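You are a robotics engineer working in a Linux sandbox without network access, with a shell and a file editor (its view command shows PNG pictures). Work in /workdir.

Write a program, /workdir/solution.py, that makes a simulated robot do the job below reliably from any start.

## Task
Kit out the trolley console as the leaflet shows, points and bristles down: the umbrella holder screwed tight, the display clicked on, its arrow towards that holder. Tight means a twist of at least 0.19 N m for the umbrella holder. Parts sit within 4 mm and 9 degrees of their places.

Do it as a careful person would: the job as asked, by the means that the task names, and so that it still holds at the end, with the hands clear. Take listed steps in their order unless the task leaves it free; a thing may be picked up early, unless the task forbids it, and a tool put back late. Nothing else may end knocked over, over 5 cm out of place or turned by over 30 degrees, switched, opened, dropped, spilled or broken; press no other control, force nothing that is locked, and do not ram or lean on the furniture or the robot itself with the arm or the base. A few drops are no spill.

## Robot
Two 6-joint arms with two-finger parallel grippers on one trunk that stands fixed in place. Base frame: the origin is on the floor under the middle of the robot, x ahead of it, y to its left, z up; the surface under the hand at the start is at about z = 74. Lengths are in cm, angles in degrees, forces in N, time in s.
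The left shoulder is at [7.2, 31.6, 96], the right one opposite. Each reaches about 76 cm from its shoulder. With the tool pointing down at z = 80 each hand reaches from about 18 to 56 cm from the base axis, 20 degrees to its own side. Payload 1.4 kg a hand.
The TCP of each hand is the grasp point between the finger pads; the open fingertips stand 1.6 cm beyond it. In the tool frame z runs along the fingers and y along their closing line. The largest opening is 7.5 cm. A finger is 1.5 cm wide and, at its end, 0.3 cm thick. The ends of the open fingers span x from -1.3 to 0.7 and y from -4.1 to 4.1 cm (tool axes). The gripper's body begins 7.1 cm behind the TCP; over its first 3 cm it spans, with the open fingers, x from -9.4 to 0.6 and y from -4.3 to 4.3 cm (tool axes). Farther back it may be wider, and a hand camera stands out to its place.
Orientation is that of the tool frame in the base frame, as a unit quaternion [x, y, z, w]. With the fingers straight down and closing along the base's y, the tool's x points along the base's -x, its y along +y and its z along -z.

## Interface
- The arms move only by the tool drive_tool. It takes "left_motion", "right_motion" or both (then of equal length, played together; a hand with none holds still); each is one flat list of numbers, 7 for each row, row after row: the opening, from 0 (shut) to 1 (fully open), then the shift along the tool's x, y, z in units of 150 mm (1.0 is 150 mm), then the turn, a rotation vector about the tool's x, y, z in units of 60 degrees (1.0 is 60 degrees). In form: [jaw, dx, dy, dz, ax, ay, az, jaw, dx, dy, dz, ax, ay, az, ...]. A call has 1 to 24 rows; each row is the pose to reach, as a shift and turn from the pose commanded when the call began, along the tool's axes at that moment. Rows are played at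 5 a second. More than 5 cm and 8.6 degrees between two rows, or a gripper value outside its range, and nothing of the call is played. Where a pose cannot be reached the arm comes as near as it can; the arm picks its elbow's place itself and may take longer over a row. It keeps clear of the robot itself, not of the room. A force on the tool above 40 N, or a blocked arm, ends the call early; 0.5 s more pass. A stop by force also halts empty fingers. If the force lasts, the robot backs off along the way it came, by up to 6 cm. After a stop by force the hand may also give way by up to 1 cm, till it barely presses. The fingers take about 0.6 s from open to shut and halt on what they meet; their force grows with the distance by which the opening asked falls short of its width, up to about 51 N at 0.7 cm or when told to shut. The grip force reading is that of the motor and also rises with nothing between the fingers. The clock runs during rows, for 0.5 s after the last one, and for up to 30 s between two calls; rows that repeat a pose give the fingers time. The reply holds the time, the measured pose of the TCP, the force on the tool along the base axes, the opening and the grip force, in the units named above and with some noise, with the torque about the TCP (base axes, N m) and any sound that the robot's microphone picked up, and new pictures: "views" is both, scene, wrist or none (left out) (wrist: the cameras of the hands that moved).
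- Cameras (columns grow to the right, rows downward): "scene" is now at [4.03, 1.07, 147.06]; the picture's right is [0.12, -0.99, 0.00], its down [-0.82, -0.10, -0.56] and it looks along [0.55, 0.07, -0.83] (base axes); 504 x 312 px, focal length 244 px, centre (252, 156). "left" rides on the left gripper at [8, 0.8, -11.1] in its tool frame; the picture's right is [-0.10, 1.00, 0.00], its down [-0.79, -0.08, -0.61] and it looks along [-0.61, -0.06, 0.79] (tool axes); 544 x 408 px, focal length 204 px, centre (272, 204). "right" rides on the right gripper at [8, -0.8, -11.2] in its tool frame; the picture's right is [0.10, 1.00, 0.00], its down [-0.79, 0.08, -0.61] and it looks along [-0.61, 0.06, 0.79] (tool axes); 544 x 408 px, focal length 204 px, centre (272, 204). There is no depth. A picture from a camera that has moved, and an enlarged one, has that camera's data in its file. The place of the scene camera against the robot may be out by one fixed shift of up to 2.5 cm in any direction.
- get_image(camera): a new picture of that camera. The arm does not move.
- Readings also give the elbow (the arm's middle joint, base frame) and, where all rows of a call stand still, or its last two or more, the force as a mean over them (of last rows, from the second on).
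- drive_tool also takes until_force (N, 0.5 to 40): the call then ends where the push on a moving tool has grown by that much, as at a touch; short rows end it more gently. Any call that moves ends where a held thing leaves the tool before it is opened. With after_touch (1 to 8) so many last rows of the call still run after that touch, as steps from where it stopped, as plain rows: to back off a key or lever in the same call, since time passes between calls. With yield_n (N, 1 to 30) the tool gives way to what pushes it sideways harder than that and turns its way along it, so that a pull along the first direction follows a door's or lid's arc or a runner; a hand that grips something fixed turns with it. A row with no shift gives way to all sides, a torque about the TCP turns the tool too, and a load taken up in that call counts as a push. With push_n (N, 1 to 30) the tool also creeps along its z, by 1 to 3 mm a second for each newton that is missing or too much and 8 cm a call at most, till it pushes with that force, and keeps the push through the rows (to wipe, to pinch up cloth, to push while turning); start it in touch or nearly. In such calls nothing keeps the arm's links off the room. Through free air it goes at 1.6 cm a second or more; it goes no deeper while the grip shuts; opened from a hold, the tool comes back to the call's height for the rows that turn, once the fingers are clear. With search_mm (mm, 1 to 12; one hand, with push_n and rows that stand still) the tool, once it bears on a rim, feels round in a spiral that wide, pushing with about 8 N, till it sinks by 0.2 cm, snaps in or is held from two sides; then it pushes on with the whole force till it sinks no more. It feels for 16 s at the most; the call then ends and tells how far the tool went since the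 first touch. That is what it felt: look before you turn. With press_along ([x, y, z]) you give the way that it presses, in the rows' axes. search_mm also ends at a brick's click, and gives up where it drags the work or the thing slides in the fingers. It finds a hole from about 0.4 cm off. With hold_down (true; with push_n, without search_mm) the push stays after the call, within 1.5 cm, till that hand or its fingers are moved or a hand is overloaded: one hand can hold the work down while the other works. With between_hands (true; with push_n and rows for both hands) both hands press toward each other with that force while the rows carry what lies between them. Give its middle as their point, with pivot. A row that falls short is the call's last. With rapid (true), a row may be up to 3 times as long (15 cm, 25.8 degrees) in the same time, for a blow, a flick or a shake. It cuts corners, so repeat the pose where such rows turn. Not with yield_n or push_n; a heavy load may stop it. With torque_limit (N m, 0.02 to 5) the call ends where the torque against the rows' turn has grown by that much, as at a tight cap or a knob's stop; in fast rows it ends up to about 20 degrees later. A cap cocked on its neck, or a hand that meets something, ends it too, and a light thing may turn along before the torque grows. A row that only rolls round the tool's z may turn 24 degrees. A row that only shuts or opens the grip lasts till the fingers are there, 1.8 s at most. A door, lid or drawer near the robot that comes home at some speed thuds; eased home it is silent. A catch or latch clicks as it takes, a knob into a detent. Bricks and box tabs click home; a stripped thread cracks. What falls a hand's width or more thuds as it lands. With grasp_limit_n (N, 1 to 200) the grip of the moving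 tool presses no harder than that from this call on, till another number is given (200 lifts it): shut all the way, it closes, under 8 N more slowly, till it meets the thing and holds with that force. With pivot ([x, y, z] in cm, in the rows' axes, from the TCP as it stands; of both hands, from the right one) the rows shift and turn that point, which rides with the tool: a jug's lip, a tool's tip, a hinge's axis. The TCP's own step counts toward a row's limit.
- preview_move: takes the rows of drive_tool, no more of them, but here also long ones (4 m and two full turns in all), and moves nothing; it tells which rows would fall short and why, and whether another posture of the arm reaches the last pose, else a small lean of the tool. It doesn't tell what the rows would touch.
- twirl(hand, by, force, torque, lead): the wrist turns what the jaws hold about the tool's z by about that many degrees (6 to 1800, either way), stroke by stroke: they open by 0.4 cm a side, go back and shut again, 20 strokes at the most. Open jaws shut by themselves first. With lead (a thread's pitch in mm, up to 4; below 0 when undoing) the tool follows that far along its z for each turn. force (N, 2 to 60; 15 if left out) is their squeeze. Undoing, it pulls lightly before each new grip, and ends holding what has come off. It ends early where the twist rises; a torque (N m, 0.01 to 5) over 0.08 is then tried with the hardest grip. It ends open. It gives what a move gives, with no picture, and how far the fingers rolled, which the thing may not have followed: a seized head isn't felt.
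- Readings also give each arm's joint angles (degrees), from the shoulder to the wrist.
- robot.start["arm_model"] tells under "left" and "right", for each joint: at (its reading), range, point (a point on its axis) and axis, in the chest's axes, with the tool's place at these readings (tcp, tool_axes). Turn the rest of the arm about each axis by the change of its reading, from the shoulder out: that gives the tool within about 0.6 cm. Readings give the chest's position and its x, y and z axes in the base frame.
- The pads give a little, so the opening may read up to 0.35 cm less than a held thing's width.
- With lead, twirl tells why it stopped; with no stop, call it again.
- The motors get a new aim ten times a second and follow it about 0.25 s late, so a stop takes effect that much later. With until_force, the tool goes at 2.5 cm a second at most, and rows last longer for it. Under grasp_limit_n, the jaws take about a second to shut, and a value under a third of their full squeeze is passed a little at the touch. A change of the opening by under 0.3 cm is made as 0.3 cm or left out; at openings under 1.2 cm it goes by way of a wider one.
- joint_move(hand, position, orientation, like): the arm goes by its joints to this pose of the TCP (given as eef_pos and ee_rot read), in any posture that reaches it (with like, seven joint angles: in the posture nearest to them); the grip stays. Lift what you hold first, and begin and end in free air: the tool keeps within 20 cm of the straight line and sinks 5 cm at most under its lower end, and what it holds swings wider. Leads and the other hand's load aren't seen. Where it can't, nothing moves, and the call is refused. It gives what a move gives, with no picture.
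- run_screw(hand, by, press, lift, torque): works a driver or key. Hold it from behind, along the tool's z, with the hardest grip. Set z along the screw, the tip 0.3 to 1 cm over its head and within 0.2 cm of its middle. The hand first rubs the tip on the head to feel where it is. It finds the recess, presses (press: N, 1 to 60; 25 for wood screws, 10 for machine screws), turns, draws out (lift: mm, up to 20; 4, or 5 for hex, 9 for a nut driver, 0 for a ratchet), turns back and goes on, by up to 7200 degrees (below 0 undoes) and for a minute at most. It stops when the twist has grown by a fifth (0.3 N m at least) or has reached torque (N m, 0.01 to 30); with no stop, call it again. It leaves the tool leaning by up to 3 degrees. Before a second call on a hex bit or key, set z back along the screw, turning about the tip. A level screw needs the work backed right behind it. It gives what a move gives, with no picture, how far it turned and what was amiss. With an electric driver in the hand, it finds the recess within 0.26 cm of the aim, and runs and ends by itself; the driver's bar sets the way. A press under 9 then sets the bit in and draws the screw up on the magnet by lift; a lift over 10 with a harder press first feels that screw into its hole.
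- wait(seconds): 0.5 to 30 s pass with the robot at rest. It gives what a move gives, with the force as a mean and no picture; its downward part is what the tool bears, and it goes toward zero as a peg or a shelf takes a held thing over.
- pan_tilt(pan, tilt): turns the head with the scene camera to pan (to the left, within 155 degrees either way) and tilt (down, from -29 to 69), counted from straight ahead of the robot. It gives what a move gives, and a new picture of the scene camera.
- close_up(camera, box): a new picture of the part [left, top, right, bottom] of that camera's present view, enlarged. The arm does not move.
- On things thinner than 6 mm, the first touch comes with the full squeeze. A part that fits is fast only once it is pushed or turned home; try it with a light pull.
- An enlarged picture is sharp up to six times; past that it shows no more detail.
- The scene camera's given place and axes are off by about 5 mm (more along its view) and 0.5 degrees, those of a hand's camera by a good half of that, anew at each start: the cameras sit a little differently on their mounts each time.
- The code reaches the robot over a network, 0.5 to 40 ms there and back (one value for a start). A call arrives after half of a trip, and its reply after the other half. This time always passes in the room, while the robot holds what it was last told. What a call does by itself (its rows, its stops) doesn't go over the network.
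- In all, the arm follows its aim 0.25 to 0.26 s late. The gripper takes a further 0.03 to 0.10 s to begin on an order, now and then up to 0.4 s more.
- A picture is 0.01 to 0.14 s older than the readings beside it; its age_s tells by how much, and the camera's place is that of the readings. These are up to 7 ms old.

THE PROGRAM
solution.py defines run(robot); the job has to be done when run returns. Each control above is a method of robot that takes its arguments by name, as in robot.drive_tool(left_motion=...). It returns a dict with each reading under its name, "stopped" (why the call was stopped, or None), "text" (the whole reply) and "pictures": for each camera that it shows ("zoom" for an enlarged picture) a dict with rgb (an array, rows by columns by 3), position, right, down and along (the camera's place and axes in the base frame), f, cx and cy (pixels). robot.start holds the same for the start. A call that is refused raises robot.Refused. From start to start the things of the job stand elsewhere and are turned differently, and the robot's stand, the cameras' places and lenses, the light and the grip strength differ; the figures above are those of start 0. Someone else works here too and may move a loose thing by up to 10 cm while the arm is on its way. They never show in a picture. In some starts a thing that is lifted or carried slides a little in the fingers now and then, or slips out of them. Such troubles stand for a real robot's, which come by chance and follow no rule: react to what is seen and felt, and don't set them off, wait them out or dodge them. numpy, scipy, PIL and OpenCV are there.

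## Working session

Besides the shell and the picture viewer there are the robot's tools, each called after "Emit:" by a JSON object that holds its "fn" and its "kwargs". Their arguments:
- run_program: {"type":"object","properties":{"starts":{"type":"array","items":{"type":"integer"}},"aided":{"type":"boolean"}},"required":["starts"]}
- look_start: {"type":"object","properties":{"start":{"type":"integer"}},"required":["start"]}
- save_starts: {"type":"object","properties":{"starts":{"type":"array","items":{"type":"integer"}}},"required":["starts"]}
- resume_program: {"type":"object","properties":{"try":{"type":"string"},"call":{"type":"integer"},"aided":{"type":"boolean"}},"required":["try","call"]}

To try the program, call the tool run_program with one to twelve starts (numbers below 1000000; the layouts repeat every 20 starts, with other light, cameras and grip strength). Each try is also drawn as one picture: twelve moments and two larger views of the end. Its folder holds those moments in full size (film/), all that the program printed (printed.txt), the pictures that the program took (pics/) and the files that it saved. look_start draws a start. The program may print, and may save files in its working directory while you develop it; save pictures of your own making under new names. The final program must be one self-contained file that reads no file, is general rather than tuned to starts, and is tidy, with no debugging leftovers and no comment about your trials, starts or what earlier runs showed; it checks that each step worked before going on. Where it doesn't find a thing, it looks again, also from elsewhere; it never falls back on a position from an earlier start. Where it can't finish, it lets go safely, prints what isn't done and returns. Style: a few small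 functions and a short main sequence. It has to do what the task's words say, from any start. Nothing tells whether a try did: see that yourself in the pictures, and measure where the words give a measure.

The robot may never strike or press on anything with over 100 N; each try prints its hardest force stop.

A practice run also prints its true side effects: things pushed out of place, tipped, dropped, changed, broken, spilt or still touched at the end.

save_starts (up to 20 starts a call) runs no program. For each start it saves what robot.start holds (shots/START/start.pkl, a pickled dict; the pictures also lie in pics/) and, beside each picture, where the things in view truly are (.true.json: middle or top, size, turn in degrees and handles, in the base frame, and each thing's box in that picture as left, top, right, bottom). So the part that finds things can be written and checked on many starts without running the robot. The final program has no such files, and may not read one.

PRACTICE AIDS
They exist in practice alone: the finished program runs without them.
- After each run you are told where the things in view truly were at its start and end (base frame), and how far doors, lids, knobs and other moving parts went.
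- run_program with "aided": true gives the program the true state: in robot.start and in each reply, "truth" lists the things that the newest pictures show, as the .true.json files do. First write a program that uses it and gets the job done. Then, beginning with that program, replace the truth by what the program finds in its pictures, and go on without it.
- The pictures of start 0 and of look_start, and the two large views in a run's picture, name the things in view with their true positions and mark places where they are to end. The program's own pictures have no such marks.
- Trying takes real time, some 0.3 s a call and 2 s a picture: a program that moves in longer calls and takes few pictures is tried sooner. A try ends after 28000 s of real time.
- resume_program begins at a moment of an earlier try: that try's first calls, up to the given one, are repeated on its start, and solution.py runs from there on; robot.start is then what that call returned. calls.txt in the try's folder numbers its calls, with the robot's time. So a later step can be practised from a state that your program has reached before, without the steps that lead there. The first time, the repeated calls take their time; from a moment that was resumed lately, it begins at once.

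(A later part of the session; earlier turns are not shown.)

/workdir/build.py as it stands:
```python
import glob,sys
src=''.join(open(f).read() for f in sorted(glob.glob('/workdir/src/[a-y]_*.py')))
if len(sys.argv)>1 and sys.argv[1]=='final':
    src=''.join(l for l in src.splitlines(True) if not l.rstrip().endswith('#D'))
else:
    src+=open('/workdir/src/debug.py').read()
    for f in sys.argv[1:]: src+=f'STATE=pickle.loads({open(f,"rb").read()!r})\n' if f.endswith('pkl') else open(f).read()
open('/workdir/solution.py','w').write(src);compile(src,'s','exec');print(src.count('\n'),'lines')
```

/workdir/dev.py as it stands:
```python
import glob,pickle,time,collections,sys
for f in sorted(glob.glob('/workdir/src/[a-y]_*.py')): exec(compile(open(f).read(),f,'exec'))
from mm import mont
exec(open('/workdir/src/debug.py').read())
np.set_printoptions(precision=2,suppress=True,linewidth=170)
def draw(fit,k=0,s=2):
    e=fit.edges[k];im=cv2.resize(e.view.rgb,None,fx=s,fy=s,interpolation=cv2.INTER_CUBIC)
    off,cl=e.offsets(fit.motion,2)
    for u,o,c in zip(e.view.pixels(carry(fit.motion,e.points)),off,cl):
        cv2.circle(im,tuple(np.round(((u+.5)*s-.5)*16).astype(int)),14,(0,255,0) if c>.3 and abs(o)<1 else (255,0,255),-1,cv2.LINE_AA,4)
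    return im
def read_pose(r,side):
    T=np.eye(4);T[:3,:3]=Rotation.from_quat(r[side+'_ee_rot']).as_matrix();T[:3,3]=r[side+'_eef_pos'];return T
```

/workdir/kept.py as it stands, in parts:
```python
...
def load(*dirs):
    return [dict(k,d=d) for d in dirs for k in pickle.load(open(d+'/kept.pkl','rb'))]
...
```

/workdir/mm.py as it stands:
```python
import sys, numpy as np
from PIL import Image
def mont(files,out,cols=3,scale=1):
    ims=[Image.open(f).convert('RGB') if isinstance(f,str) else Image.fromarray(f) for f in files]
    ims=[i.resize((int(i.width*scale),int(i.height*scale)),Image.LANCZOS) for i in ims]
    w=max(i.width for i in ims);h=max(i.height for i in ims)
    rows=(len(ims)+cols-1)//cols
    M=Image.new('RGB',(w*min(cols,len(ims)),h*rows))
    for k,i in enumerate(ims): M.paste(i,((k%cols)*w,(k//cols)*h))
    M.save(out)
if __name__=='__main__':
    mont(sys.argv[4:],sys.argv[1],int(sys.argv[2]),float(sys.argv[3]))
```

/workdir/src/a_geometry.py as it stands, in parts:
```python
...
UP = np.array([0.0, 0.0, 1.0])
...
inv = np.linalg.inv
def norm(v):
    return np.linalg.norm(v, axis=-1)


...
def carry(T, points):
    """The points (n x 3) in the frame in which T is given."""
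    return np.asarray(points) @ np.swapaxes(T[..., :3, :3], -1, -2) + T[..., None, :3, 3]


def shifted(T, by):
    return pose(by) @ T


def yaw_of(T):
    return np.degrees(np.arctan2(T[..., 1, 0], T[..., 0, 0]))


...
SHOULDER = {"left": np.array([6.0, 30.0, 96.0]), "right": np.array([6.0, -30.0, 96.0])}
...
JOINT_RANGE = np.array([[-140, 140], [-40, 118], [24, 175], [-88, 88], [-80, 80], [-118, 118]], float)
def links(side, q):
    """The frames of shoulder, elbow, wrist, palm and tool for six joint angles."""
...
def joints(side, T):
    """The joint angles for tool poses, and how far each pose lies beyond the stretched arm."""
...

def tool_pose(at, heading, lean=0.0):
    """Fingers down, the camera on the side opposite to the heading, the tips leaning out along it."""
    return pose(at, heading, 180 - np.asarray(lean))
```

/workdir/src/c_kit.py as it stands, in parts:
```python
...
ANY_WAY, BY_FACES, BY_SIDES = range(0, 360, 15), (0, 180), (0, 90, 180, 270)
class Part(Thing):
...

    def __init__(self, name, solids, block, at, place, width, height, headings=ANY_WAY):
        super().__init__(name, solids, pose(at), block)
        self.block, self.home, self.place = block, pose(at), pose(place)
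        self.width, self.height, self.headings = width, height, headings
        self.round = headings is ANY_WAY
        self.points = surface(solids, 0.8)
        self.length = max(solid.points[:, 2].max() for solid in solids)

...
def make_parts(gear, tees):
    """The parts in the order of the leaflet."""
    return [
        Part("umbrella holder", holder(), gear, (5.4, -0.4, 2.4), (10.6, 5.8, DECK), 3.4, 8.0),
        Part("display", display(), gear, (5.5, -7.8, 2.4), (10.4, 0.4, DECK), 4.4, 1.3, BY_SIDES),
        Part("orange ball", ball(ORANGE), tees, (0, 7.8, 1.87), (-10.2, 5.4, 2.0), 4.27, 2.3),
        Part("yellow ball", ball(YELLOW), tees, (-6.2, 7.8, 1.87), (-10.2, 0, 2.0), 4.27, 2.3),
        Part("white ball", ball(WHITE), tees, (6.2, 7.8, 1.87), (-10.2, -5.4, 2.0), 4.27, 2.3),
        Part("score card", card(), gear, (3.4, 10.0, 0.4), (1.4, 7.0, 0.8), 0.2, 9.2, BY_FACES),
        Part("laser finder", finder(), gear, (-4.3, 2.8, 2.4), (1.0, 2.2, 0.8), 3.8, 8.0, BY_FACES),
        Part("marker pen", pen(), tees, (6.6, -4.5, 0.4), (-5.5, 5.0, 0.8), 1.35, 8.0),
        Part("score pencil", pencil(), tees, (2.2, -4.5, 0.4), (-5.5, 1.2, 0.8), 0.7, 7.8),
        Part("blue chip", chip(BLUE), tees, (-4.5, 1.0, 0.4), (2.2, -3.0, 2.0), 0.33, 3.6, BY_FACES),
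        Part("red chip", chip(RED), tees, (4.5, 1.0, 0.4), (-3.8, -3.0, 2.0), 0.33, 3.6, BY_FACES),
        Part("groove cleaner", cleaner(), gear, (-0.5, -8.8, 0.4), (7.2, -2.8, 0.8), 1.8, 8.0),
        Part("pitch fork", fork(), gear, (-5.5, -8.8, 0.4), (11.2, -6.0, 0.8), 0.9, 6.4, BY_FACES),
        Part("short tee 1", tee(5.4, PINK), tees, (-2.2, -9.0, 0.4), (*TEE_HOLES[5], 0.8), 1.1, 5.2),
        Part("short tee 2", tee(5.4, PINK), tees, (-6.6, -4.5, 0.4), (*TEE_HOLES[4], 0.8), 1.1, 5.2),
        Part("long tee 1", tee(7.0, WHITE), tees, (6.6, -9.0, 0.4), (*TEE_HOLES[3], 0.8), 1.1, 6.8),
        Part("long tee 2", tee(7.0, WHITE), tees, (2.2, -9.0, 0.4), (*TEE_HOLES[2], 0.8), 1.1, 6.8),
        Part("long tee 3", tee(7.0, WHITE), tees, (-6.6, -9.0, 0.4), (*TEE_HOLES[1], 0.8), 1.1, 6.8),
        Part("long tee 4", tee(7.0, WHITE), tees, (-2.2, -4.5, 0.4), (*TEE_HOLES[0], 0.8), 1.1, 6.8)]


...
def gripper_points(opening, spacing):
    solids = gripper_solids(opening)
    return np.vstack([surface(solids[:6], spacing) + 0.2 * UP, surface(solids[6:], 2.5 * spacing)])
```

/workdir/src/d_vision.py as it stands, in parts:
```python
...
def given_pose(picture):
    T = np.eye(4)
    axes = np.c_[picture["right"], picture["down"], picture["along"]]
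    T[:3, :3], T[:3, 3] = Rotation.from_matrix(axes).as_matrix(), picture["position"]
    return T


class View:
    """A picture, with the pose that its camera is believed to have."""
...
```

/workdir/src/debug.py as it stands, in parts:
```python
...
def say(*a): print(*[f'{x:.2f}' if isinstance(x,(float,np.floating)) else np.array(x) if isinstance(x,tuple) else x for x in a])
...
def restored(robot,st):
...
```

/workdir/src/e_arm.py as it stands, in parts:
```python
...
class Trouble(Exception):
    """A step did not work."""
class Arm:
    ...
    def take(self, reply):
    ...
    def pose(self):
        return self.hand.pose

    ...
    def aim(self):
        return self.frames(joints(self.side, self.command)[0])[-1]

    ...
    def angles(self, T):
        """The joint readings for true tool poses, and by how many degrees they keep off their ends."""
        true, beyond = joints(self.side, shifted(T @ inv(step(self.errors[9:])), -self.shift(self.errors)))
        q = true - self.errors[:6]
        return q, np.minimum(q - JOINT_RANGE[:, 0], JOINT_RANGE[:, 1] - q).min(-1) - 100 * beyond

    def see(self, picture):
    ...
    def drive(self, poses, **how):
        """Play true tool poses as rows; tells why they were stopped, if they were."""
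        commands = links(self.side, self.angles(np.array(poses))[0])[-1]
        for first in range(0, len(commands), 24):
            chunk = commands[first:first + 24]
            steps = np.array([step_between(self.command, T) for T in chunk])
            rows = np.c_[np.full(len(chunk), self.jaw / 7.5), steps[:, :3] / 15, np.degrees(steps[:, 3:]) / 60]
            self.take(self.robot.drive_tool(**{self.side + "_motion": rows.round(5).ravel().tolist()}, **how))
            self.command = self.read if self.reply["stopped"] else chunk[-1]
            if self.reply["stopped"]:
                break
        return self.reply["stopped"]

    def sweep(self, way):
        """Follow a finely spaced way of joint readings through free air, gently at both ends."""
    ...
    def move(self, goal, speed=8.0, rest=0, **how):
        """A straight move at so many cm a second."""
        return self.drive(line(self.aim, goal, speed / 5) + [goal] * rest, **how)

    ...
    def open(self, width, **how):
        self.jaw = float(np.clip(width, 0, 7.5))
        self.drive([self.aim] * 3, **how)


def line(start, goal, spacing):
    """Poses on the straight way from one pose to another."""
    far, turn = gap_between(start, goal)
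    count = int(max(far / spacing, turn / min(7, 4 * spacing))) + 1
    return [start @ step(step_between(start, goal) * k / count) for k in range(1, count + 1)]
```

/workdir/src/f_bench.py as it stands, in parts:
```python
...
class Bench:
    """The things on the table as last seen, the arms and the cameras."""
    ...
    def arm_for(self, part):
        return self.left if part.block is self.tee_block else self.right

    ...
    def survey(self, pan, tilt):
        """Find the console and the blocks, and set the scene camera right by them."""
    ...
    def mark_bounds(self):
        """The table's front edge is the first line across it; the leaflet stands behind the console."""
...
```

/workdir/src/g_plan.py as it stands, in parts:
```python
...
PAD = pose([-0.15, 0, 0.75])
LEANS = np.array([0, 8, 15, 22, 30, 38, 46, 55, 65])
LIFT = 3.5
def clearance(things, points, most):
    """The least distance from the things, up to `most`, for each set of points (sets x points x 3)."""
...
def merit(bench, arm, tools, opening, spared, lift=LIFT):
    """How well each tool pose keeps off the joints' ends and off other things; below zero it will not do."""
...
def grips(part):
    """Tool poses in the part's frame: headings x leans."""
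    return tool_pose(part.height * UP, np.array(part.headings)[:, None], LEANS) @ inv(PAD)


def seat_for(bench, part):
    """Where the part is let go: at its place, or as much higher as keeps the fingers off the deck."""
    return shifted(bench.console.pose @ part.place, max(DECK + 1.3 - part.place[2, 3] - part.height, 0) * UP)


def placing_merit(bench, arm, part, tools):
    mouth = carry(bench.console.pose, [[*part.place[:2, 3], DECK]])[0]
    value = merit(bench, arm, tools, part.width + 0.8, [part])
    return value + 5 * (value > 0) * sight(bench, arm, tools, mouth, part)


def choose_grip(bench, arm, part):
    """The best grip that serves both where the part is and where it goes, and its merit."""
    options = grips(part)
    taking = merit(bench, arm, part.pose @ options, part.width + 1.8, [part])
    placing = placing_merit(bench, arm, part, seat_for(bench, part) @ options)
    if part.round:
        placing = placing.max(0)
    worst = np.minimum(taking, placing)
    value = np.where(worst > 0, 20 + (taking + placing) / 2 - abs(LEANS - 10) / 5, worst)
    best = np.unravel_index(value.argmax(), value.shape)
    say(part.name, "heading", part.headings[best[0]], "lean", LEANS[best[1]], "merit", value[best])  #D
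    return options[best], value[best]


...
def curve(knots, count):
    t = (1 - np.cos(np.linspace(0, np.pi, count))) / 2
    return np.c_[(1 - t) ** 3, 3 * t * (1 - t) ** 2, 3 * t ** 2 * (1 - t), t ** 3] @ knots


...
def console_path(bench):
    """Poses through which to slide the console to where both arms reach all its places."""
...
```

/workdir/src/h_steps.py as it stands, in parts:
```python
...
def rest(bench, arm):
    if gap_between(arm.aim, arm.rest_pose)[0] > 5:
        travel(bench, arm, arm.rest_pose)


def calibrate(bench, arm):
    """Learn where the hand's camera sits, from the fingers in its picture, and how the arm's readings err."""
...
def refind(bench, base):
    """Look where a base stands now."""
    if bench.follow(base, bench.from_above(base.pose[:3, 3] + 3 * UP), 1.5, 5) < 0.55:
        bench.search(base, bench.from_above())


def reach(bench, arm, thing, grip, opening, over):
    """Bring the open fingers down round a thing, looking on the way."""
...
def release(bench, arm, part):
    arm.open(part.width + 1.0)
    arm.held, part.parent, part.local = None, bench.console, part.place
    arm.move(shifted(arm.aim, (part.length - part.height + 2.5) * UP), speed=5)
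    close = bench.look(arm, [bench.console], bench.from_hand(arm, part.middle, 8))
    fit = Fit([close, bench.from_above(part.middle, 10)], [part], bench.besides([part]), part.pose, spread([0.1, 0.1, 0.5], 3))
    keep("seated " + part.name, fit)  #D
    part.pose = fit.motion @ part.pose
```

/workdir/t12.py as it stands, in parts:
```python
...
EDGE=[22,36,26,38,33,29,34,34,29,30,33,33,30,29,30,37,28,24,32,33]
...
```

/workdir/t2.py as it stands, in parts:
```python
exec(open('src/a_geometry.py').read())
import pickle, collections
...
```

View /workdir/pics/a.png

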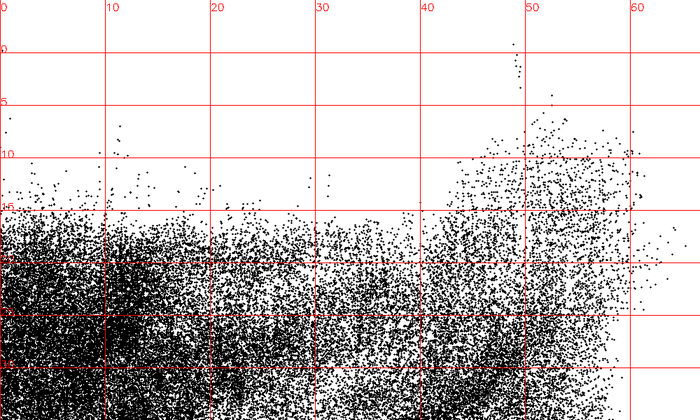

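```bash
cd /workdir && python3 - <<'E'
s=open('src/a_geometry.py').read()
s=s.replace('''def tool_pose(''','''def off_trunk(side, T):
    """How far the hand's corners keep from the plate that bears the arms, and from the shoulder."""
    corners = carry(T, [(9.5, 0, -11.5), (-4.4, 0, -20)] + [(x, y, -6.3) for x in (-9.4, 0.6) for y in (-5, 5)])
    off_plate = np.maximum(corners[..., 0] - 17, corners[..., 2] - 91.5)
    return np.minimum(off_plate, norm((corners - SHOULDER[side])[..., :2]) - 9).min(-1)


def tool_pose(''')
open('src/a_geometry.py','w').write(s)
s=open('src/e_arm.py').read()
s=s.replace('''        return q, np.minimum(q - JOINT_RANGE[:, 0], JOINT_RANGE[:, 1] - q).min(-1) - 100 * beyond
''','''        slack = np.minimum(q - JOINT_RANGE[:, 0], JOINT_RANGE[:, 1] - q).min(-1) - 100 * beyond
        return q, np.minimum(slack, 3 * off_trunk(self.side, T))
''')
s=s.replace('''            self.command = self.read if self.reply["stopped"] else chunk[-1]
            if self.reply["stopped"]:
                break
        return self.reply["stopped"]
''','''            self.stopped = self.reply["stopped"] or ("out of reach" in self.reply["text"] and "out of reach")
            self.command = self.read if self.stopped else chunk[-1]
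            if self.stopped:
                break
        return self.stopped
''')
s=s.replace('''        if self.reply["stopped"]:
            raise Trouble("the arm was''','''        if self.stopped:
            raise Trouble("the arm was''')
open('src/e_arm.py','w').write(s)
E
cat > off.py <<'E'
from dev import *
class Fake:
    def __init__(s,st):
        s.d={'clock':0,'stopped':None}
        for side,a in zip(('left','right'),st['arms']):
            s.d.update({side+'_force':[0,0,0],side+'_moment':[0,0,0],side+'_gripper_width':a['opening'],side+'_eef_pos':a['read'][:3,3],side+'_ee_rot':Rotation.from_matrix(a['read'][:3,:3]).as_quat()})
    def wait(s,seconds): return s.d
def bench_at(f):
    st=pickle.load(open(f,'rb'));return restored(Fake(st),st)
E
cat > t20.py <<'E'
from off import *
b=bench_at('runs/011_start17/cp99.pkl');a=b.right;p=b.parts[1]
o=grips(p)
print(merit(b,a,p.pose@o,p.width+1.8,[p]));print(a.angles(p.pose@o)[1]);print(placing_merit(b,a,p,seat_for(b,p)@o));print(a.angles(seat_for(b,p)@o)[1])
pts=carry(p.pose@o,gripper_points(6.2,.5))
for t in b.parts[5:7]+b.parts[11:13]+[b.gear_block]: print(t.name,clearance([t],pts,1.5))
E
python3 t20.py
```

```text
[[  25.8    25.8    25.8    25.8    22.35   -1.07   -8.85  -18.7   -31.04]
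 [  -1.     -1.     -1.     -1.     -1.     -1.     17.13   -2.9  -205.79]
 [  24.94   25.8    25.8    25.8    25.8    25.8    25.72   -1.    -14.34]
 [ -54.4   -55.2   -55.88  -56.56  -57.3   -58.01  -58.7   -59.43  -60.21]]
[[  26.66   24.02   19.25   14.18    7.89    0.93   -6.85  -16.7   -29.04]
 [  23.84   19.34   15.9    12.99   10.34    8.49    6.61   -0.9  -203.79]
 [  35.99   34.92   34.02   31.61   25.85   19.37   11.85    1.71  -12.34]
 [ -52.4   -53.2   -53.88  -54.56  -55.3   -56.01  -56.7   -57.43  -58.21]]
[[ -8.55 -12.73 -16.6  -20.68 -25.55 -30.64 -35.9  -41.97 -48.8 ]
 [ -1.    -1.    -1.    25.47  28.27  27.43  26.88  26.8   -1.94]
 [ -1.    -1.    -1.    -1.    -1.    -1.    -1.    -1.    -1.  ]
 [-16.6  -20.19 -23.51 -26.95 -31.   -35.13 -39.32 -44.04 -49.24]]
[[ -6.55 -10.73 -14.6  -18.68 -23.55 -28.64 -33.9  -39.97 -46.8 ]
 [ 21.65  16.85  13.18  10.07   7.25   5.27   4.17   4.01   0.06]
 [ 35.25  34.91  34.62  34.35  34.06  33.79  32.89  29.31  19.67]
 [-14.6  -18.19 -21.51 -24.95 -29.   -33.13 -37.32 -42.04 -47.24]]
score card [[ 1.5   1.5   1.5   1.5   1.5   1.5   1.5   1.5   1.5 ]
 [ 1.5   1.5   1.5   1.5   1.5   1.5   1.5   1.5   1.5 ]
 [ 1.5   1.5   1.5   1.5   1.5   1.5   1.5   1.5   1.5 ]
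 [ 1.5   1.5   1.5   1.5   1.5   0.74  0.19 -0.03  0.23]]
laser finder [[1.5  1.5  1.5  1.5  1.5  1.5  1.5  1.5  1.5 ]
 [0.76 1.18 1.5  1.5  1.5  1.5  1.5  1.5  1.5 ]
 [1.5  1.5  1.5  1.5  1.5  1.5  1.5  1.5  1.5 ]
 [1.5  1.5  1.5  1.5  1.5  1.5  1.5  1.5  1.5 ]]
groove cleaner [[ 1.5   1.5   1.5   1.5   1.1   0.33 -0.24 -0.29 -0.32]
 [ 0.   -0.11 -0.14 -0.06 -0.02  0.04  0.23  0.39  0.69]
 [ 1.25  1.5   1.5   1.5   1.5   1.5   1.5   1.5   1.5 ]
 [ 0.    0.07  0.1   0.13  0.26  0.51  0.7   1.24  1.5 ]]
pitch fork [[1.5  1.5  1.5  1.5  1.5  1.37 0.66 0.08 0.05]
 [1.5  1.5  1.5  1.5  1.5  1.5  1.5  1.5  1.5 ]
 [1.5  1.5  1.5  1.5  1.5  1.5  1.5  1.5  1.5 ]
 [1.5  1.5  1.5  1.5  1.5  1.5  1.5  1.5  1.5 ]]
gear block [[ 0.51  0.41  0.34  0.29  0.24  0.22  0.21  0.24 -0.8 ]
 [ 0.51  0.41  0.34  0.29  0.24  0.22  0.21  0.24  0.29]
 [ 0.51  0.41  0.34  0.29  0.24  0.22  0.21  0.24  0.29]
 [ 0.51  0.41  0.34  0.29  0.24  0.22  0.21 -0.15 -1.15]]
```

```bash
cd /workdir && cat t13.py t12.py | head -60; python3 - <<'E'
import pickle,numpy as np
L=pickle.load(open('/workdir/layouts.pkl','rb'))
for k in (L if isinstance(L,dict) else range(len(L))): print(k,np.round(L[k]).astype(int).tolist())
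E
```

```text
from dev import *
from t12 import L,EDGE
class R: start=pickle.load(open('shots/0/start.pkl','rb'))
for s in map(int,sys.argv[1:]):
    b=Bench(R)
    for x,T in zip(b.bases,L[s]): x.pose=T
    p=dict(pickle.load(open(f'shots/{s}/start.pkl','rb'))['pictures']['scene']);b.overview=View(p,shifted(given_pose(p),[.2,-.4,-1.6]))
    b.mark_bounds();say('==',s,'edge',b.table_edge,EDGE[s]);b.table_edge=EDGE[s];t=time.time()
    path=console_path(b);t1=time.time()-t;o=[]
    while len(path)>1:
        arm,grip,w,n=choose_pinch(b,path);o.append(f'{arm.side[0]} {w} {np.degrees(np.arcsin(-grip[2,0])):.0f} {n}')
        if n<2: break
        path=path[n-1:]
    say(o,t1,time.time()-t)
from dev import *
L=pickle.load(open('layouts.pkl','rb'))
EDGE=[22,36,26,38,33,29,34,34,29,30,33,33,30,29,30,37,28,24,32,33]
def slack(side,T):
    q,b=joints(side,T);return np.minimum(q-JOINT_RANGE[:,0],JOINT_RANGE[:,1]-q).min(-1)-100*b
R=np.arange(0,360,20)
spec=[('holder','right',(10.6,5.8,12),R,[0,10,20,30]),('display','right',(10.4,.4,5.5),[0,90,180,270],[0,10,20,30]),('card','right',(1.4,7,13.5),[0,180],[0,10,20,30,40]),('finder','right',(1,2.2,12.5),[0,180],[0,10,20,30,40]),
('fork','right',(11.2,-6,10.5),[0,90,180,270],[0,10,20,30,40]),('pen','left',(-5.5,5,12.5),R,[10,20,30,40]),('chip','left',(2.2,-3,7.8),[0,180],[0,10,20,30,40]),('chip2','left',(-3.8,-3,7.8),[0,180],[0,10,20,30,40]),('tee','left',(8.5,-6.6,9.5),R,[10,20,30,40]),('tee0','left',(-5.5,-6.6,11),R,[10,20,30,40])]
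def ease(C):
    out=[]
    for n,side,at,hs,ls in spec:
        h,l=[a.ravel() for a in np.meshgrid(hs,ls)]
        out.append(np.minimum(slack(side,C[:,None]@tool_pose(at,h,l)),22-.5*l).max(1))
    return np.array(out).T
rim=slab(27,17.55,0,.1,corner=2.2).edge_points[::14]+[0,0,1];blk=slab(19,24,-50,50)
if __name__=='__main__':
  print('   ',' '.join(f'{y:4d}' for y in range(-180,180,15)))
  for s in range(20):
    c,g,t=L[s];G=np.mgrid[EDGE[s]+8:EDGE[s]+24:1.5,c[1,3]-9:c[1,3]+12:1.5,-180:180:15].reshape(3,-1)
    C=pose(np.c_[G[0],G[1],G[0]*0+74],G[2]);P=carry(C,rim)
    d=np.min([blk.distance(carry(inv(b),P.reshape(-1,3)),3).reshape(len(C),-1).min(1) for b in (g,t)],0)
    ok=(d>.3)&(P[...,0].min(1)>EDGE[s]-1);e=ease(C[ok]).min(1)
    print(f'{s:3d}',' '.join(('*' if abs(wrap(y-yaw_of(c)))<=7.5 else ' ')+f'{e[G[2][ok]==y].max(initial=-99):3.0f}' for y in range(-180,180,15)))
0 [[[0, 1, 0, 54], [-1, 0, 0, 10], [0, 0, 1, 74], [0, 0, 0, 1]], [[0, 1, 0, 50], [-1, 0, 0, -21], [0, 0, 1, 74], [0, 0, 0, 1]], [[0, 1, 0, 47], [-1, 0, 0, 38], [0, 0, 1, 74], [0, 0, 0, 1]]]
1 [[[-1, 0, 0, 59], [0, -1, 0, 2], [0, 0, 1, 74], [0, 0, 0, 1]], [[0, 1, 0, 55], [-1, 0, 0, -27], [0, 0, 1, 74], [0, 0, 0, 1]], [[0, 1, 0, 54], [-1, 0, 0, 33], [0, 0, 1, 74], [0, 0, 0, 1]]]
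2 [[[1, 0, 0, 44], [0, 1, 0, 2], [0, 0, 1, 74], [0, 0, 0, 1]], [[0, 1, 0, 45], [-1, 0, 0, -28], [0, 0, 1, 74], [0, 0, 0, 1]], [[0, 1, 0, 42], [-1, 0, 0, 27], [0, 0, 1, 74], [0, 0, 0, 1]]]
3 [[[-1, 0, 0, 64], [0, -1, 0, -7], [0, 0, 1, 74], [0, 0, 0, 1]], [[0, 1, 0, 57], [-1, 0, 0, -36], [0, 0, 1, 74], [0, 0, 0, 1]], [[0, 1, 0, 54], [-1, 0, 0, 19], [0, 0, 1, 74], [0, 0, 0, 1]]]
4 [[[-1, 0, 0, 60], [0, -1, 0, -5], [0, 0, 1, 74], [0, 0, 0, 1]], [[0, 1, 0, 47], [-1, 0, 0, -31], [0, 0, 1, 74], [0, 0, 0, 1]], [[0, 1, 0, 57], [-1, 0, 0, 21], [0, 0, 1, 74], [0, 0, 0, 1]]]
5 [[[1, 0, 0, 52], [0, 1, 0, -4], [0, 0, 1, 74], [0, 0, 0, 1]], [[0, 1, 0, 46], [-1, 0, 0, -29], [0, 0, 1, 74], [0, 0, 0, 1]], [[0, 1, 0, 56], [-1, 0, 0, 20], [0, 0, 1, 74], [0, 0, 0, 1]]]
6 [[[0, -1, 0, 64], [1, 0, 0, -4], [0, 0, 1, 74], [0, 0, 0, 1]], [[0, 1, 0, 63], [-1, 0, 0, -32], [0, 0, 1, 74], [0, 0, 0, 1]], [[-1, 1, 0, 51], [-1, -1, 0, 29], [0, 0, 1, 74], [0, 0, 0, 1]]]
7 [[[0, -1, 0, 61], [1, 0, 0, -6], [0, 0, 1, 74], [0, 0, 0, 1]], [[0, 1, 0, 60], [-1, 0, 0, -38], [0, 0, 1, 74], [0, 0, 0, 1]], [[0, 1, 0, 49], [-1, 0, 0, 23], [0, 0, 1, 74], [0, 0, 0, 1]]]
8 [[[0, 1, 0, 53], [-1, 0, 0, 2], [0, 0, 1, 74], [0, 0, 0, 1]], [[0, 1, 0, 45], [-1, 0, 0, -27], [0, 0, 1, 74], [0, 0, 0, 1]], [[0, 1, 0, 48], [-1, 0, 0, 32], [0, 0, 1, 74], [0, 0, 0, 1]]]
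9 [[[0, -1, 0, 60], [1, 0, 0, -2], [0, 0, 1, 74], [0, 0, 0, 1]], [[0, 1, 0, 50], [-1, 0, 0, -33], [0, 0, 1, 74], [0, 0, 0, 1]], [[0, 1, 0, 56], [-1, 0, 0, 29], [0, 0, 1, 74], [0, 0, 0, 1]]]
10 [[[-1, 0, 0, 58], [0, -1, 0, 0], [0, 0, 1, 74], [0, 0, 0, 1]], [[0, 1, 0, 61], [-1, 0, 0, -32], [0, 0, 1, 74], [0, 0, 0, 1]], [[0, 1, 0, 54], [-1, 0, 0, 29], [0, 0, 1, 74], [0, 0, 0, 1]]]
11 [[[1, -1, 0, 54], [1, 1, 0, 10], [0, 0, 1, 74], [0, 0, 0, 1]], [[0, 1, 0, 64], [-1, 0, 0, -21], [0, 0, 1, 74], [0, 0, 0, 1]], [[0, 1, 0, 53], [-1, 0, 0, 39], [0, 0, 1, 74], [0, 0, 0, 1]]]
12 [[[-1, 0, 0, 52], [0, -1, 0, -16], [0, 0, 1, 74], [0, 0, 0, 1]], [[0, 1, 0, 58], [-1, 0, 0, -43], [0, 0, 1, 74], [0, 0, 0, 1]], [[0, 1, 0, 54], [-1, 0, 0, 17], [0, 0, 1, 74], [0, 0, 0, 1]]]
13 [[[1, -1, 0, 52], [1, 1, 0, -1], [0, 0, 1, 74], [0, 0, 0, 1]], [[0, 1, 0, 46], [-1, 0, 0, -32], [0, 0, 1, 74], [0, 0, 0, 1]], [[0, 1, 0, 50], [-1, 0, 0, 27], [0, 0, 1, 74], [0, 0, 0, 1]]]
14 [[[-1, 0, 0, 50], [0, -1, 0, -18], [0, 0, 1, 74], [0, 0, 0, 1]], [[0, 1, 0, 45], [-1, 0, 0, -44], [0, 0, 1, 74], [0, 0, 0, 1]], [[0, 1, 0, 52], [-1, 0, 0, 14], [0, 0, 1, 74], [0, 0, 0, 1]]]
15 [[[1, 0, 0, 66], [0, 1, 0, -4], [0, 0, 1, 74], [0, 0, 0, 1]], [[0, 1, 0, 62], [-1, 0, 0, -31], [0, 0, 1, 74], [0, 0, 0, 1]], [[0, 1, 0, 56], [-1, 0, 0, 27], [0, 0, 1, 74], [0, 0, 0, 1]]]
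16 [[[0, -1, 0, 51], [1, 0, 0, 4], [0, 0, 1, 74], [0, 0, 0, 1]], [[0, 1, 0, 55], [-1, 0, 0, -23], [0, 0, 1, 74], [0, 0, 0, 1]], [[1, 1, 0, 52], [-1, 1, 0, 39], [0, 0, 1, 74], [0, 0, 0, 1]]]
17 [[[1, 0, 0, 50], [0, 1, 0, 0], [0, 0, 1, 74], [0, 0, 0, 1]], [[0, 1, 0, 43], [-1, 0, 0, -35], [0, 0, 1, 74], [0, 0, 0, 1]], [[0, 1, 0, 40], [-1, 0, 0, 23], [0, 0, 1, 74], [0, 0, 0, 1]]]
18 [[[0, -1, 0, 54], [1, 0, 0, -1], [0, 0, 1, 74], [0, 0, 0, 1]], [[0, 1, 0, 49], [-1, 0, 0, -32], [0, 0, 1, 74], [0, 0, 0, 1]], [[0, 1, 0, 54], [-1, 0, 0, 28], [0, 0, 1, 74], [0, 0, 0, 1]]]
19 [[[-1, 0, 0, 57], [0, -1, 0, -6], [0, 0, 1, 74], [0, 0, 0, 1]], [[0, 1, 0, 57], [-1, 0, 0, -33], [0, 0, 1, 74], [0, 0, 0, 1]], [[0, 1, 0, 53], [-1, 0, 0, 26], [0, 0, 1, 74], [0, 0, 0, 1]]]
```

```bash
cd /workdir && python3 - <<'E'
s=open('src/c_kit.py').read()
s=s.replace("width, height, headings=ANY_WAY):","width, height, headings=ANY_WAY, aside=0.0):")
s=s.replace("self.width, self.height, self.headings = width, height, headings","self.width, self.height, self.headings, self.aside = width, height, headings, aside")
s=s.replace("4.4, 1.3, BY_SIDES)","4.4, 1.3, BY_SIDES, 0.7)")
open('src/c_kit.py','w').write(s)
s=open('src/g_plan.py').read()
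s=s.replace("tool_pose(part.height * UP, np","tool_pose([0, part.aside, part.height], np")
s=s.replace("part.width + 1.8","part.width + 1.3")
open('src/g_plan.py','w').write(s)
s=open('src/h_steps.py').read()
s=s.replace("part.width + 1.8","part.width + 1.3")
open('src/h_steps.py','w').write(s)
E
cat > t21.py <<'E'
from dev import *
import dev,os
from t12 import L,EDGE
class R: start=pickle.load(open('shots/0/start.pkl','rb'))
dev.say=lambda *a:0
def bench(s):
    b=Bench(R)
    for x,T in zip(b.bases,L[s]): x.pose=T
    p=dict(pickle.load(open(f'shots/{s}/start.pkl','rb'))['pictures']['scene']);b.overview=View(p,shifted(given_pose(p),[.2,-.4,-1.6]))
    b.mark_bounds();b.table_edge=EDGE[s];return b
def lean(g): return np.degrees(np.arccos(np.clip(-g[2,2],-1,1)))
if __name__=='__main__':
  G=pickle.load(open('goals.pkl','rb')) if os.path.exists('goals.pkl') else {}
  print(' '*31,' '.join(p.name.split()[-1 if p.name[-1]>'9' else 0][:3] for p in make_parts(0,0)))
  for s in range(20):
    b=bench(s)
    if s not in G: G[s]=console_path(b)[-1]
    b.console.pose=G[s];o=[]
    for p in b.parts:
        g,v=choose_grip(b,b.arm_for(p),p)
        t=merit(b,b.arm_for(p),p.pose@grips(p),p.width+1.3,[p]).max()
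        o.append(f'{lean(g):3.0f}' if v>0 else '  T' if t<0 else '  X');p.parent,p.local=b.console,p.place
    print(f'{s:2d}',*[f'{T[0,3]:3.0f}{T[1,3]:4.0f}{yaw_of(T):5.0f} ' for T in (G[s],b.gear_block.pose)],'',*o)
  pickle.dump(G,open('goals.pkl','wb'))
E
time python3 t21.py
```

```text
                                hol dis bal bal bal car fin pen pen chi chi cle for sho sho lon lon lon lon
 0  35   1  -90   50 -21  -62     8  46   8   8   8   T   8  15   8   8   8   8  15   8   8   8   8   8   8
 1  46  -1  -88   55 -27  -88    15  46  22  22  22   T   T  15   8   8   8   8  15  15   8   8   8   8   8
 2  37   0  -96   45 -28 -113     8  46   8   8   8   8   8  15   8   8   8   8  15   8   8   8   8   8   8
 3  49  -6 -102   57 -36  -81    22  46  30  22  30   T   T  30  22  22  15   8  15  22  15  15  15   8   8
 4  42  -5  -91   47 -31  -89     8  46  30  30  30   T   8  15   8  15  30   8  15  15   8   8   8   8   8
 5  40  -2  -95   46 -29 -103     8  46  30  30  30   8   8  15   8   8  22   8  15   8   8   8   8   8   8
 6  45   1 -100   63 -32 -108    22  46   8  22   8   T   T  15   8   X   8   8  15   8   8   8   8   8   8
 7  44  -3  -91   60 -38 -115    22  46   8   8  15   T   T  15   8   8   8   8  15  15   8   8   8   8   8
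 8  39   1  -87   45 -27  -67     8  46   8   8   8   X   8  15   8   8   8   8  15   8   8   8   8   8   8
 9  39  -4  -90   50 -33  -73     8  46  22  30  22   X   8  15   8   X   8   8   8   8   8   8   8   8   8
10  43  -5  -89   61 -32  -80    30  46  22  15  30   T   T  15   8   8   8   8   8  15   8   8   8   8   8
11  42   2  -90   64 -21  -86    30  46  22  22  22   T   T  15   8   8   8   8  15   8   8   8   8   8   8
12  42 -11  -98   58 -43  -86    22  46  22  15  30   T   T  22  15  22  15   8   8  22  22  15   8   8   8
13  40  -4  -95   46 -32  -76     8  46  15  15  15   0   8  15   8   8   8   8  15   8   8   8   8   8   8
14  41 -11  -94   45 -44  -94     8  46  22  30  22   X   8  22  15  15   8   8   8  22  22  15   8   8   8
15  48  -2  -95   62 -31  -89    30  46  30  22  30   T   T  22  15  15  15   8  15  15  15   8   8   8   8
16  37   4  -91   55 -23  -96     8  46  22  15  22   T  38  15   8   8   8   8  15   8   8   8   8   8   8
17  36  -3  -90   43 -35 -111     8  46   8   8   8   8   8  15   8   8   8   8  15   8   8   8   8   8   8
18  42  -2  -92   49 -32  -78     8  46  22  30  22   X   8  15   8   8   8   8  15   8   8   8   8   8   8
19  42  -2  -93   57 -33  -96    15  46  22  22  22   T   T  15   8   8   8   8  15   8   8   8   8   8   8
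real	0m44.710s
user	0m56.922s
sys	0m5.359s
```

```bash
cd /workdir && cat > t20.py <<'E'
from t21 import *
G=pickle.load(open('goals.pkl','rb'))
b=bench(13);b.console.pose=G[13];a=b.right;h=b.parts[0];h.parent,h.local=b.console,h.place;p=b.parts[1]
for p.aside in (-.7,0,.7):
  for p.height in (1.3,1.6):
    o=grips(p)[1]
    print(p.aside,p.height,clearance([b.parts[11]],carry(p.pose@o,gripper_points(5.4,.5)),1.5)[2:7],clearance([h],carry(seat_for(b,p)@o,gripper_points(5.2,.5)),1.5)[2:7])
b=bench(9);b.console.pose=G[9];a=b.left
for q in b.parts[:9]: q.parent,q.local=b.console,q.place
p=b.parts[9];o=grips(p)
print(merit(b,a,p.pose@o,p.width+1.3,[p]));print(a.angles(p.pose@o)[1]);print(placing_merit(b,a,p,seat_for(b,p)@o));print(a.angles(seat_for(b,p)@o)[1]);print(yaw_of(b.tee_block.pose))
E
python3 t20.py
```

```text
-0.7 1.3 [0.2  0.24 0.41 0.51 0.68] [0.36 1.26 1.5  1.5  1.5 ]
-0.7 1.6 [0.34 0.42 0.45 0.59 0.74] [0.66 1.47 1.5  1.5  1.5 ]
0 1.3 [0.19 0.19 0.28 0.39 0.49] [0.27 0.87 1.5  1.5  1.5 ]
0 1.6 [0.24 0.3  0.39 0.45 0.61] [0.48 1.17 1.5  1.5  1.5 ]
0.7 1.3 [0.16 0.18 0.18 0.21 0.38] [0.03 0.75 1.48 1.5  1.5 ]
0.7 1.6 [0.19 0.21 0.22 0.32 0.43] [0.33 0.97 1.5  1.5  1.5 ]
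[[  -1.56   -7.41  -24.62  -39.98  -61.52  -84.44 -108.54 -136.64 -168.19]
 [ -32.62  -17.89   25.1    25.8    25.8    25.8    25.8    25.8    -1.  ]]
[[   0.44   -2.21  -17.9   -31.72  -51.83  -75.5  -100.58 -130.1  -163.58]
 [ -26.13  -11.19   17.22   29.06   38.81   45.88   38.16   29.44   19.92]]
[[  27.93   27.93   27.91   27.19   26.     26.     26.     23.21   -1.  ]
 [ -20.34  -22.76  -25.21  -27.96  -43.27  -67.22  -91.3  -119.46 -149.67]]
[[  20.78   33.92   42.6    42.6    42.6    42.6    42.6    40.18   32.83]
 [ -18.34  -20.76  -23.21  -25.96  -36.4   -61.06  -86.09 -114.04 -144.42]]
-119.0
```

```bash
cd /workdir && python3 - <<'E'
s=open('src/c_kit.py').read()
s=s.replace("width, height, headings=ANY_WAY, aside=0.0):","width, height, headings=ANY_WAY):")
s=s.replace("self.width, self.height, self.headings, self.aside = width, height, headings, aside","self.width, self.height, self.headings = width, height, headings")
s=s.replace("4.4, 1.3, BY_SIDES, 0.7)","4.4, 1.4, BY_SIDES)")
s=s.replace("0.2, 9.2, BY_FACES","0.2, 7.0, BY_FACES")
open('src/c_kit.py','w').write(s)
s=open('src/g_plan.py').read()
s=s.replace("tool_pose([0, part.aside, part.height], np","tool_pose(part.height * UP, np")
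s=s.replace("part.width + 1.3","part.width + 1.0")
s=s.replace("46, 55, 65])","46, 55, 65, -8, -15, -22, -30])")
open('src/g_plan.py','w').write(s)
s=open('src/h_steps.py').read()
s=s.replace("part.width + 1.3","part.width + 1.0")
open('src/h_steps.py','w').write(s)
E
sed -i 's/p.width+1.3/p.width+1.0/' t21.py; python3 t21.py
```

```text
                                hol dis bal bal bal car fin pen pen chi chi cle for sho sho lon lon lon lon
 0  35   1  -90   50 -21  -62     8  22   8   8   8   X   8  15   8   8   8   8  15   8   8   8   8   8   8
 1  46  -1  -88   55 -27  -88    15  22  22  22  22   T   T  15   8   8   8   8  15  15   8   8   8   8   8
 2  37   0  -96   45 -28 -113     8  22   8   8   8   8   8  15   8   8   8   8  15   8   8   8   8   8   8
 3  49  -6 -102   57 -36  -81    22  22  30  22  30   T   T  30  22  22  15   8  15  22  15  15  15   8   8
 4  42  -5  -91   47 -31  -89     8  22  30  30  30   8   8  15   8  15  30   8  15  15   8   8   8   8   8
 5  40  -2  -95   46 -29 -103     8  22  30  30  30   8   8  15   8   8  22   8  15   8   8   8   8   8   8
 6  45   1 -100   63 -32 -108    22  22   8  22   8   T   T  15   8   X   8   8  15   8   8   8   8   8   8
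 7  44  -3  -91   60 -38 -115    22  22   8   8  15   T   T  15   8   8   8   8  15  15   8   8   8   8   8
 8  39   1  -87   45 -27  -67     8  22   8   8   8   8   8  15   8   8   8   8  15   8   8   8   8   8   8
 9  39  -4  -90   50 -33  -73     8  22  22  30  22   X   8  15   8   X   8   8   8   8   8   8   8   8   8
10  43  -5  -89   61 -32  -80    30  22  22  15  30   T   T  15   8   8   8   8   8  15   8   8   8   8   8
11  42   2  -90   64 -21  -86    30  22  22  22  22   T   T  15   8   8   8   8  15   8   8   8   8   8   8
12  42 -11  -98   58 -43  -86    22  22  22  15  30   T   T  22  15  22  15   8   8  22  22  15   8   8   8
13  40  -4  -95   46 -32  -76     8  22  15  15  15   8   8  15   8   8   8   8  15   8   8   8   8   8   8
14  41 -11  -94   45 -44  -94     8  22  22  30  22   0   8  22  15  15   8   8   8  22  22  15   8   8   8
15  48  -2  -95   62 -31  -89    30  22  30  22  30   T   T  22  15  15  15   8  15  15  15   8   8   8   8
16  37   4  -91   55 -23  -96     8  22  22  15  22   T  38  15   8   8   8   8  15   8   8   8   8   8   8
17  36  -3  -90   43 -35 -111     8  22   8   8   8   8   8  15   8   8   8   8  15   8   8   8   8   8   8
18  42  -2  -92   49 -32  -78     8  22  22  30  22   X   8  15   8   8   8   8  15   8   8   8   8   8   8
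19  42  -2  -93   57 -33  -96    15  22  22  22  22   T   T  15   8   8   8   8  15   8   8   8   8   8   8
```

```bash
cd /workdir && cat > src/exp4.py <<'E'
@guarded
def run(robot):
    b=Bench(robot)
    for a in b.arms: a.sweep(curve(a.angles(np.array([a.aim, a.aim, a.rest_pose, a.rest_pose]))[0], 400))
    b.survey(0,56)
    rng=np.random.default_rng(1);out=[]
    for a,s in ((b.right,-1),(b.left,1)):
        goal=tool_pose([36,0,91],-80*s,10)
        a.sweep(curve(a.angles(np.array([a.aim, a.aim, goal, goal]))[0], 400))
        q0=q=joints(a.side,a.command)[0];rec=[]
        for k in range(70):
            q=q0+(q-q0)*.9+rng.standard_normal(6)*rng.choice([.08,.2,.6])*[1,1,1,2,2,2]
            a.drive([links(a.side,q)[-1]]);r1=joints(a.side,a.read)[0]
            if k%5==0: a.take(robot.wait(seconds=.5))
            rec.append((q,r1,joints(a.side,a.read)[0],np.r_[a.force,a.moment]))
        out.append(np.array(rec))
        a.sweep(curve(a.angles(np.array([a.aim, a.aim, a.rest_pose, a.rest_pose]))[0], 400))
    pickle.dump(out,open('fr.pkl','wb'))
    print({k:v for k,v in a.reply.items() if k.startswith('left')})
    a=b.right;calibrate(b,a);p=b.parts[11];g=b.gear_block
    o=tool_pose(6.5*UP,np.arange(0,360,15)[:,None],LEANS[1:5]).reshape(-1,4,4)@inv(PAD)
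    v=merit(b,a,p.pose@o,3,[p]);grip=o[v.argmax()];say(v.max())
    reach(b,a,p,grip,3,5);a.open(0)
    for k in range(4):
        a.move(shifted(a.aim,[-2,1,0]),speed=3);say(a.force,a.moment,a.pose[:3,3]-a.aim[:3,3]);refind(b,g);say('block',g.pose[:2,3],yaw_of(g.pose))
    a.open(3);a.move(shifted(a.aim,4*UP));rest(b,a)
E
python3 build.py src/exp4.py
```

```text
1205 lines
```

Emit:
{"fn": "run_program", "kwargs": {"starts": [11,15], "aided": true}}

```text
start 11: the program ran to its end; ended at 249 s after 217 calls; force stops 0; side effects: none; picture: runs/013_start11/film.png
truly, at the start (base frame, cm): trolley console middle [54.4, 10.5, 76.4], turned 52.0 degrees; match ball middle [60.9, 34.0, 78.0], turned -175.0 degrees; match ball middle [59.7, 46.4, 78.0], turned -125.0 degrees; match ball middle [60.3, 40.2, 78.0], turned -75.0 degrees; long tee middle [43.0, 45.2, 77.9], turned -85.0 degrees; long tee middle [43.8, 36.5, 77.9], turned -85.0 degrees; long tee middle [44.2, 32.1, 77.9], turned -85.0 degrees; long tee middle [47.8, 41.3, 77.9], turned -85.0 degrees; short tee middle [43.4, 40.8, 77.1], turned -85.0 degrees; short tee middle [47.4, 45.6, 77.1], turned -85.0 degrees; score pencil middle [48.2, 37.0, 78.9], turned -85.0 degrees; marker pen middle [48.7, 32.5, 79.2], turned -85.0 degrees; marker chip middle [53.9, 35.2, 76.4], turned -85.0 degrees; marker chip middle [53.1, 44.1, 76.4], turned -85.0 degrees; pitch fork middle [54.9, -16.2, 78.2], turned -86.0 degrees; groove cleaner middle [55.2, -21.2, 78.9], turned -86.0 degrees
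truly, at the end (base frame, cm): trolley console middle [54.4, 10.5, 76.4], turned 52.0 degrees; match ball middle [60.9, 34.0, 78.0], turned -175.0 degrees; match ball middle [59.7, 46.4, 78.0], turned -125.0 degrees; match ball middle [60.3, 40.2, 78.0], turned -75.0 degrees; long tee middle [43.0, 45.2, 77.9], turned -85.0 degrees; long tee middle [47.8, 41.3, 77.9], turned -85.0 degrees; short tee middle [43.4, 40.8, 77.1], turned -85.0 degrees; short tee middle [47.4, 45.6, 77.1], turned -85.0 degrees; marker pen middle [48.7, 32.5, 79.2], turned -85.0 degrees; marker chip middle [53.1, 44.1, 76.4], turned -85.0 degrees; pitch fork middle [50.4, -13.2, 78.2], turned -90.0 degrees; groove cleaner middle [50.3, -18.1, 78.9], turned -81.0 degrees; laser finder middle [62.0, -14.6, 81.5], turned -91.0 degrees; score card middle [68.6, -22.3, 79.9], turned -90.0 degrees; distance display middle [51.3, -24.2, 77.2], turned -90.0 degrees; umbrella holder middle [58.6, -24.2, 81.1], turned -90.0 degrees

start 15: the program ran to its end; ended at 245 s after 213 calls; force stops 0; side effects: none; picture: runs/013_start15/film.png
truly, at the start (base frame, cm): trolley console middle [65.5, -4.0, 76.4], turned -20.0 degrees; match ball middle [63.9, 21.5, 78.0], turned -176.0 degrees; match ball middle [63.1, 33.9, 78.0], turned -126.0 degrees; match ball middle [63.5, 27.7, 78.0], turned -76.0 degrees; long tee middle [46.3, 33.2, 77.9], turned -86.0 degrees; long tee middle [46.9, 24.4, 77.9], turned -86.0 degrees; long tee middle [47.1, 20.0, 77.9], turned -86.0 degrees; long tee middle [51.0, 29.1, 77.9], turned -86.0 degrees; short tee middle [46.6, 28.8, 77.1], turned -86.0 degrees; short tee middle [50.8, 33.5, 77.1], turned -86.0 degrees; score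 pencil middle [51.3, 24.8, 78.9], turned -86.0 degrees; marker pen middle [51.6, 20.3, 79.2], turned -86.0 degrees; marker chip middle [57.0, 22.9, 76.4], turned -86.0 degrees; marker chip middle [56.4, 31.8, 76.4], turned -86.0 degrees; pitch fork middle [53.1, -26.0, 78.2], turned -89.0 degrees; groove cleaner middle [53.1, -31.0, 78.9], turned -89.0 degrees
truly, at the end (base frame, cm): trolley console middle [65.5, -4.0, 76.4], turned -20.0 degrees; match ball middle [63.9, 21.5, 78.0], turned -176.0 degrees; match ball middle [63.1, 33.9, 78.0], turned -126.0 degrees; match ball middle [63.5, 27.7, 78.0], turned -76.0 degrees; long tee middle [46.3, 33.2, 77.9], turned -86.0 degrees; long tee middle [46.9, 24.4, 77.9], turned -86.0 degrees; long tee middle [47.1, 20.0, 77.9], turned -86.0 degrees; long tee middle [51.0, 29.1, 77.9], turned -86.0 degrees; short tee middle [46.6, 28.8, 77.1], turned -86.0 degrees; short tee middle [50.8, 33.5, 77.1], turned -86.0 degrees; score pencil middle [51.3, 24.8, 78.9], turned -86.0 degrees; marker pen middle [51.6, 20.3, 79.2], turned -86.0 degrees; marker chip middle [57.0, 22.9, 76.4], turned -86.0 degrees; marker chip middle [56.4, 31.8, 76.4], turned -86.0 degrees; pitch fork middle [48.0, -23.1, 78.2], turned -94.0 degrees; groove cleaner middle [47.7, -28.1, 78.9], turned -89.0 degrees
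```

```bash
cd /workdir && for s in 11 15; do ./lg $s | grep -v -E '\] look|route' | tail -n +7| cut -c1-300; done; cat > t22.py <<'E'
from dev import *
ims=[]
for f in sorted(glob.glob('runs/013*/fr.pkl')):
  for R in pickle.load(open(f,'rb')):
    c,r1,r=R[:,0],R[:,1],R[:,2];im=np.full((200,1200,3),255,'u1')
    print('creep',(r-r1)[::5].std(0))
    for j in range(6):
        s=(100,100,100,50,50,50)[j]
        cv2.rectangle(im,(j*200,0),(j*200+199,199),(0,0,0));cv2.line(im,(j*200,100),(j*200+199,100),(200,200,200));cv2.line(im,(j*200+100,0),(j*200+100,199),(200,200,200))
        for d,e in zip(np.diff(r[:,j]),(c-r)[1:,j]): cv2.circle(im,(int(j*200+100+np.clip(d*s,-99,99)),int(100-2*e*s)),2,(255,0,0),-1)
    ims.append(im)
mont(ims,'pics/a.png',1)
E
python3 t22.py
```

```text
{'left_eef_pos': [22.03, 50.04, 99.93], 'left_ee_rot': [-.417, .899, .055, .118], 'left_force': [1.1, 1.3, 1.4], 'left_moment': [-.02, .0, -.02], 'left_gripper_width': 7.5, 'left_grasp_force': .0, 'left_joint angles': [-51.4, -7.4, .0, 106.3, 66.2, 89.6, -1.6], 'left_elbow': [5.08, 28.89, 122.19], "
 [3] fingers .75 278 [-.19 -.03 .27 -.03 .05 .21]
25.80
 reach [-.15 .08 -.14 -.29 -.01 -.07] [.2 -.2 .7]
 reach [-.01 -.05 .22 -. -.09 -.07] [2.7 -.2 1.2]
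 reach [.03 -.08 .2 .11 -.09 -.11] [.3 .1 -1.4]
 reach [.06 .12 -.18 -.22 -.12 -.12] [-3.2 -2. -.5]
[13.7 -.3 2.8] [-.15 .59 .05] [1.41 -.59 .08]
block [63.8 -21.4] -85.99
[11.3 . 1.] [-.16 .01 .05] [2.37 -.66 .09]
block [62.78 -20.9] -88.31
[9. -2.4 1.7] [-.05 .28 .01] [2.42 -.72 .05]
block [60.89 -20.09] -89.09
[7.8 -2.6 2.8] [.04 -.16 -.02] [2.49 -.54 .04]
block [58.91 -19.14] -91.09
real 153.63 cpu 11.97 pics 16
 
{'left_eef_pos': [21.92, 50.09, 99.97], 'left_ee_rot': [-.419, .899, .055, .117], 'left_force': [1.2, 1.1, .9], 'left_moment': [-.02, -.03, .01], 'left_gripper_width': 7.5, 'left_grasp_force': .1, 'left_joint angles': [-51.6, -7.4, .0, 106.2, 66.4, 89.6, -1.6], 'left_elbow': [5.1, 28.9, 122.18], "le
 [3] fingers .77 284 [-.12 .37 .27 -.08 -.02 .03]
25.80
 reach [-.04 -.2 -.05 -.27 -.67 -.29] [.5 -.1 1.3]
 reach [.21 -.02 .1 -.37 .05 -.06] [-4. .6 -.5]
 reach [.08 .09 .07 -.32 -.08 -.04] [3.8 .1 1.]
[10.1 -2.7 .] [-.04 -.11 .06] [1.42 -.42 .01]
block [61.65 -32.21] -88.38
[8. -2.2 -.3] [-.02 -.11 -.01] [2.11 -.66 -.01]
block [60.33 -31.76] -90.00
[9.5 -2.6 -.2] [. .39 -.04] [2.11 -.7 -.01]
block [58.3 -31.03] -91.56
[6.6 -2.6 .] [.01 .01 .] [2.01 -.49 -.02]
block [56.14 -30.1] -93.31
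real 151.03 cpu 12.28 pics 15
 
creep [0.04 0.05 0.09 0.07 0.07 0.05]
creep [0.03 0.05 0.07 0.07 0.05 0.02]
creep [0.02 0.06 0.1  0.09 0.04 0.02]
creep [0.02 0.06 0.09 0.08 0.05 0.05]
```

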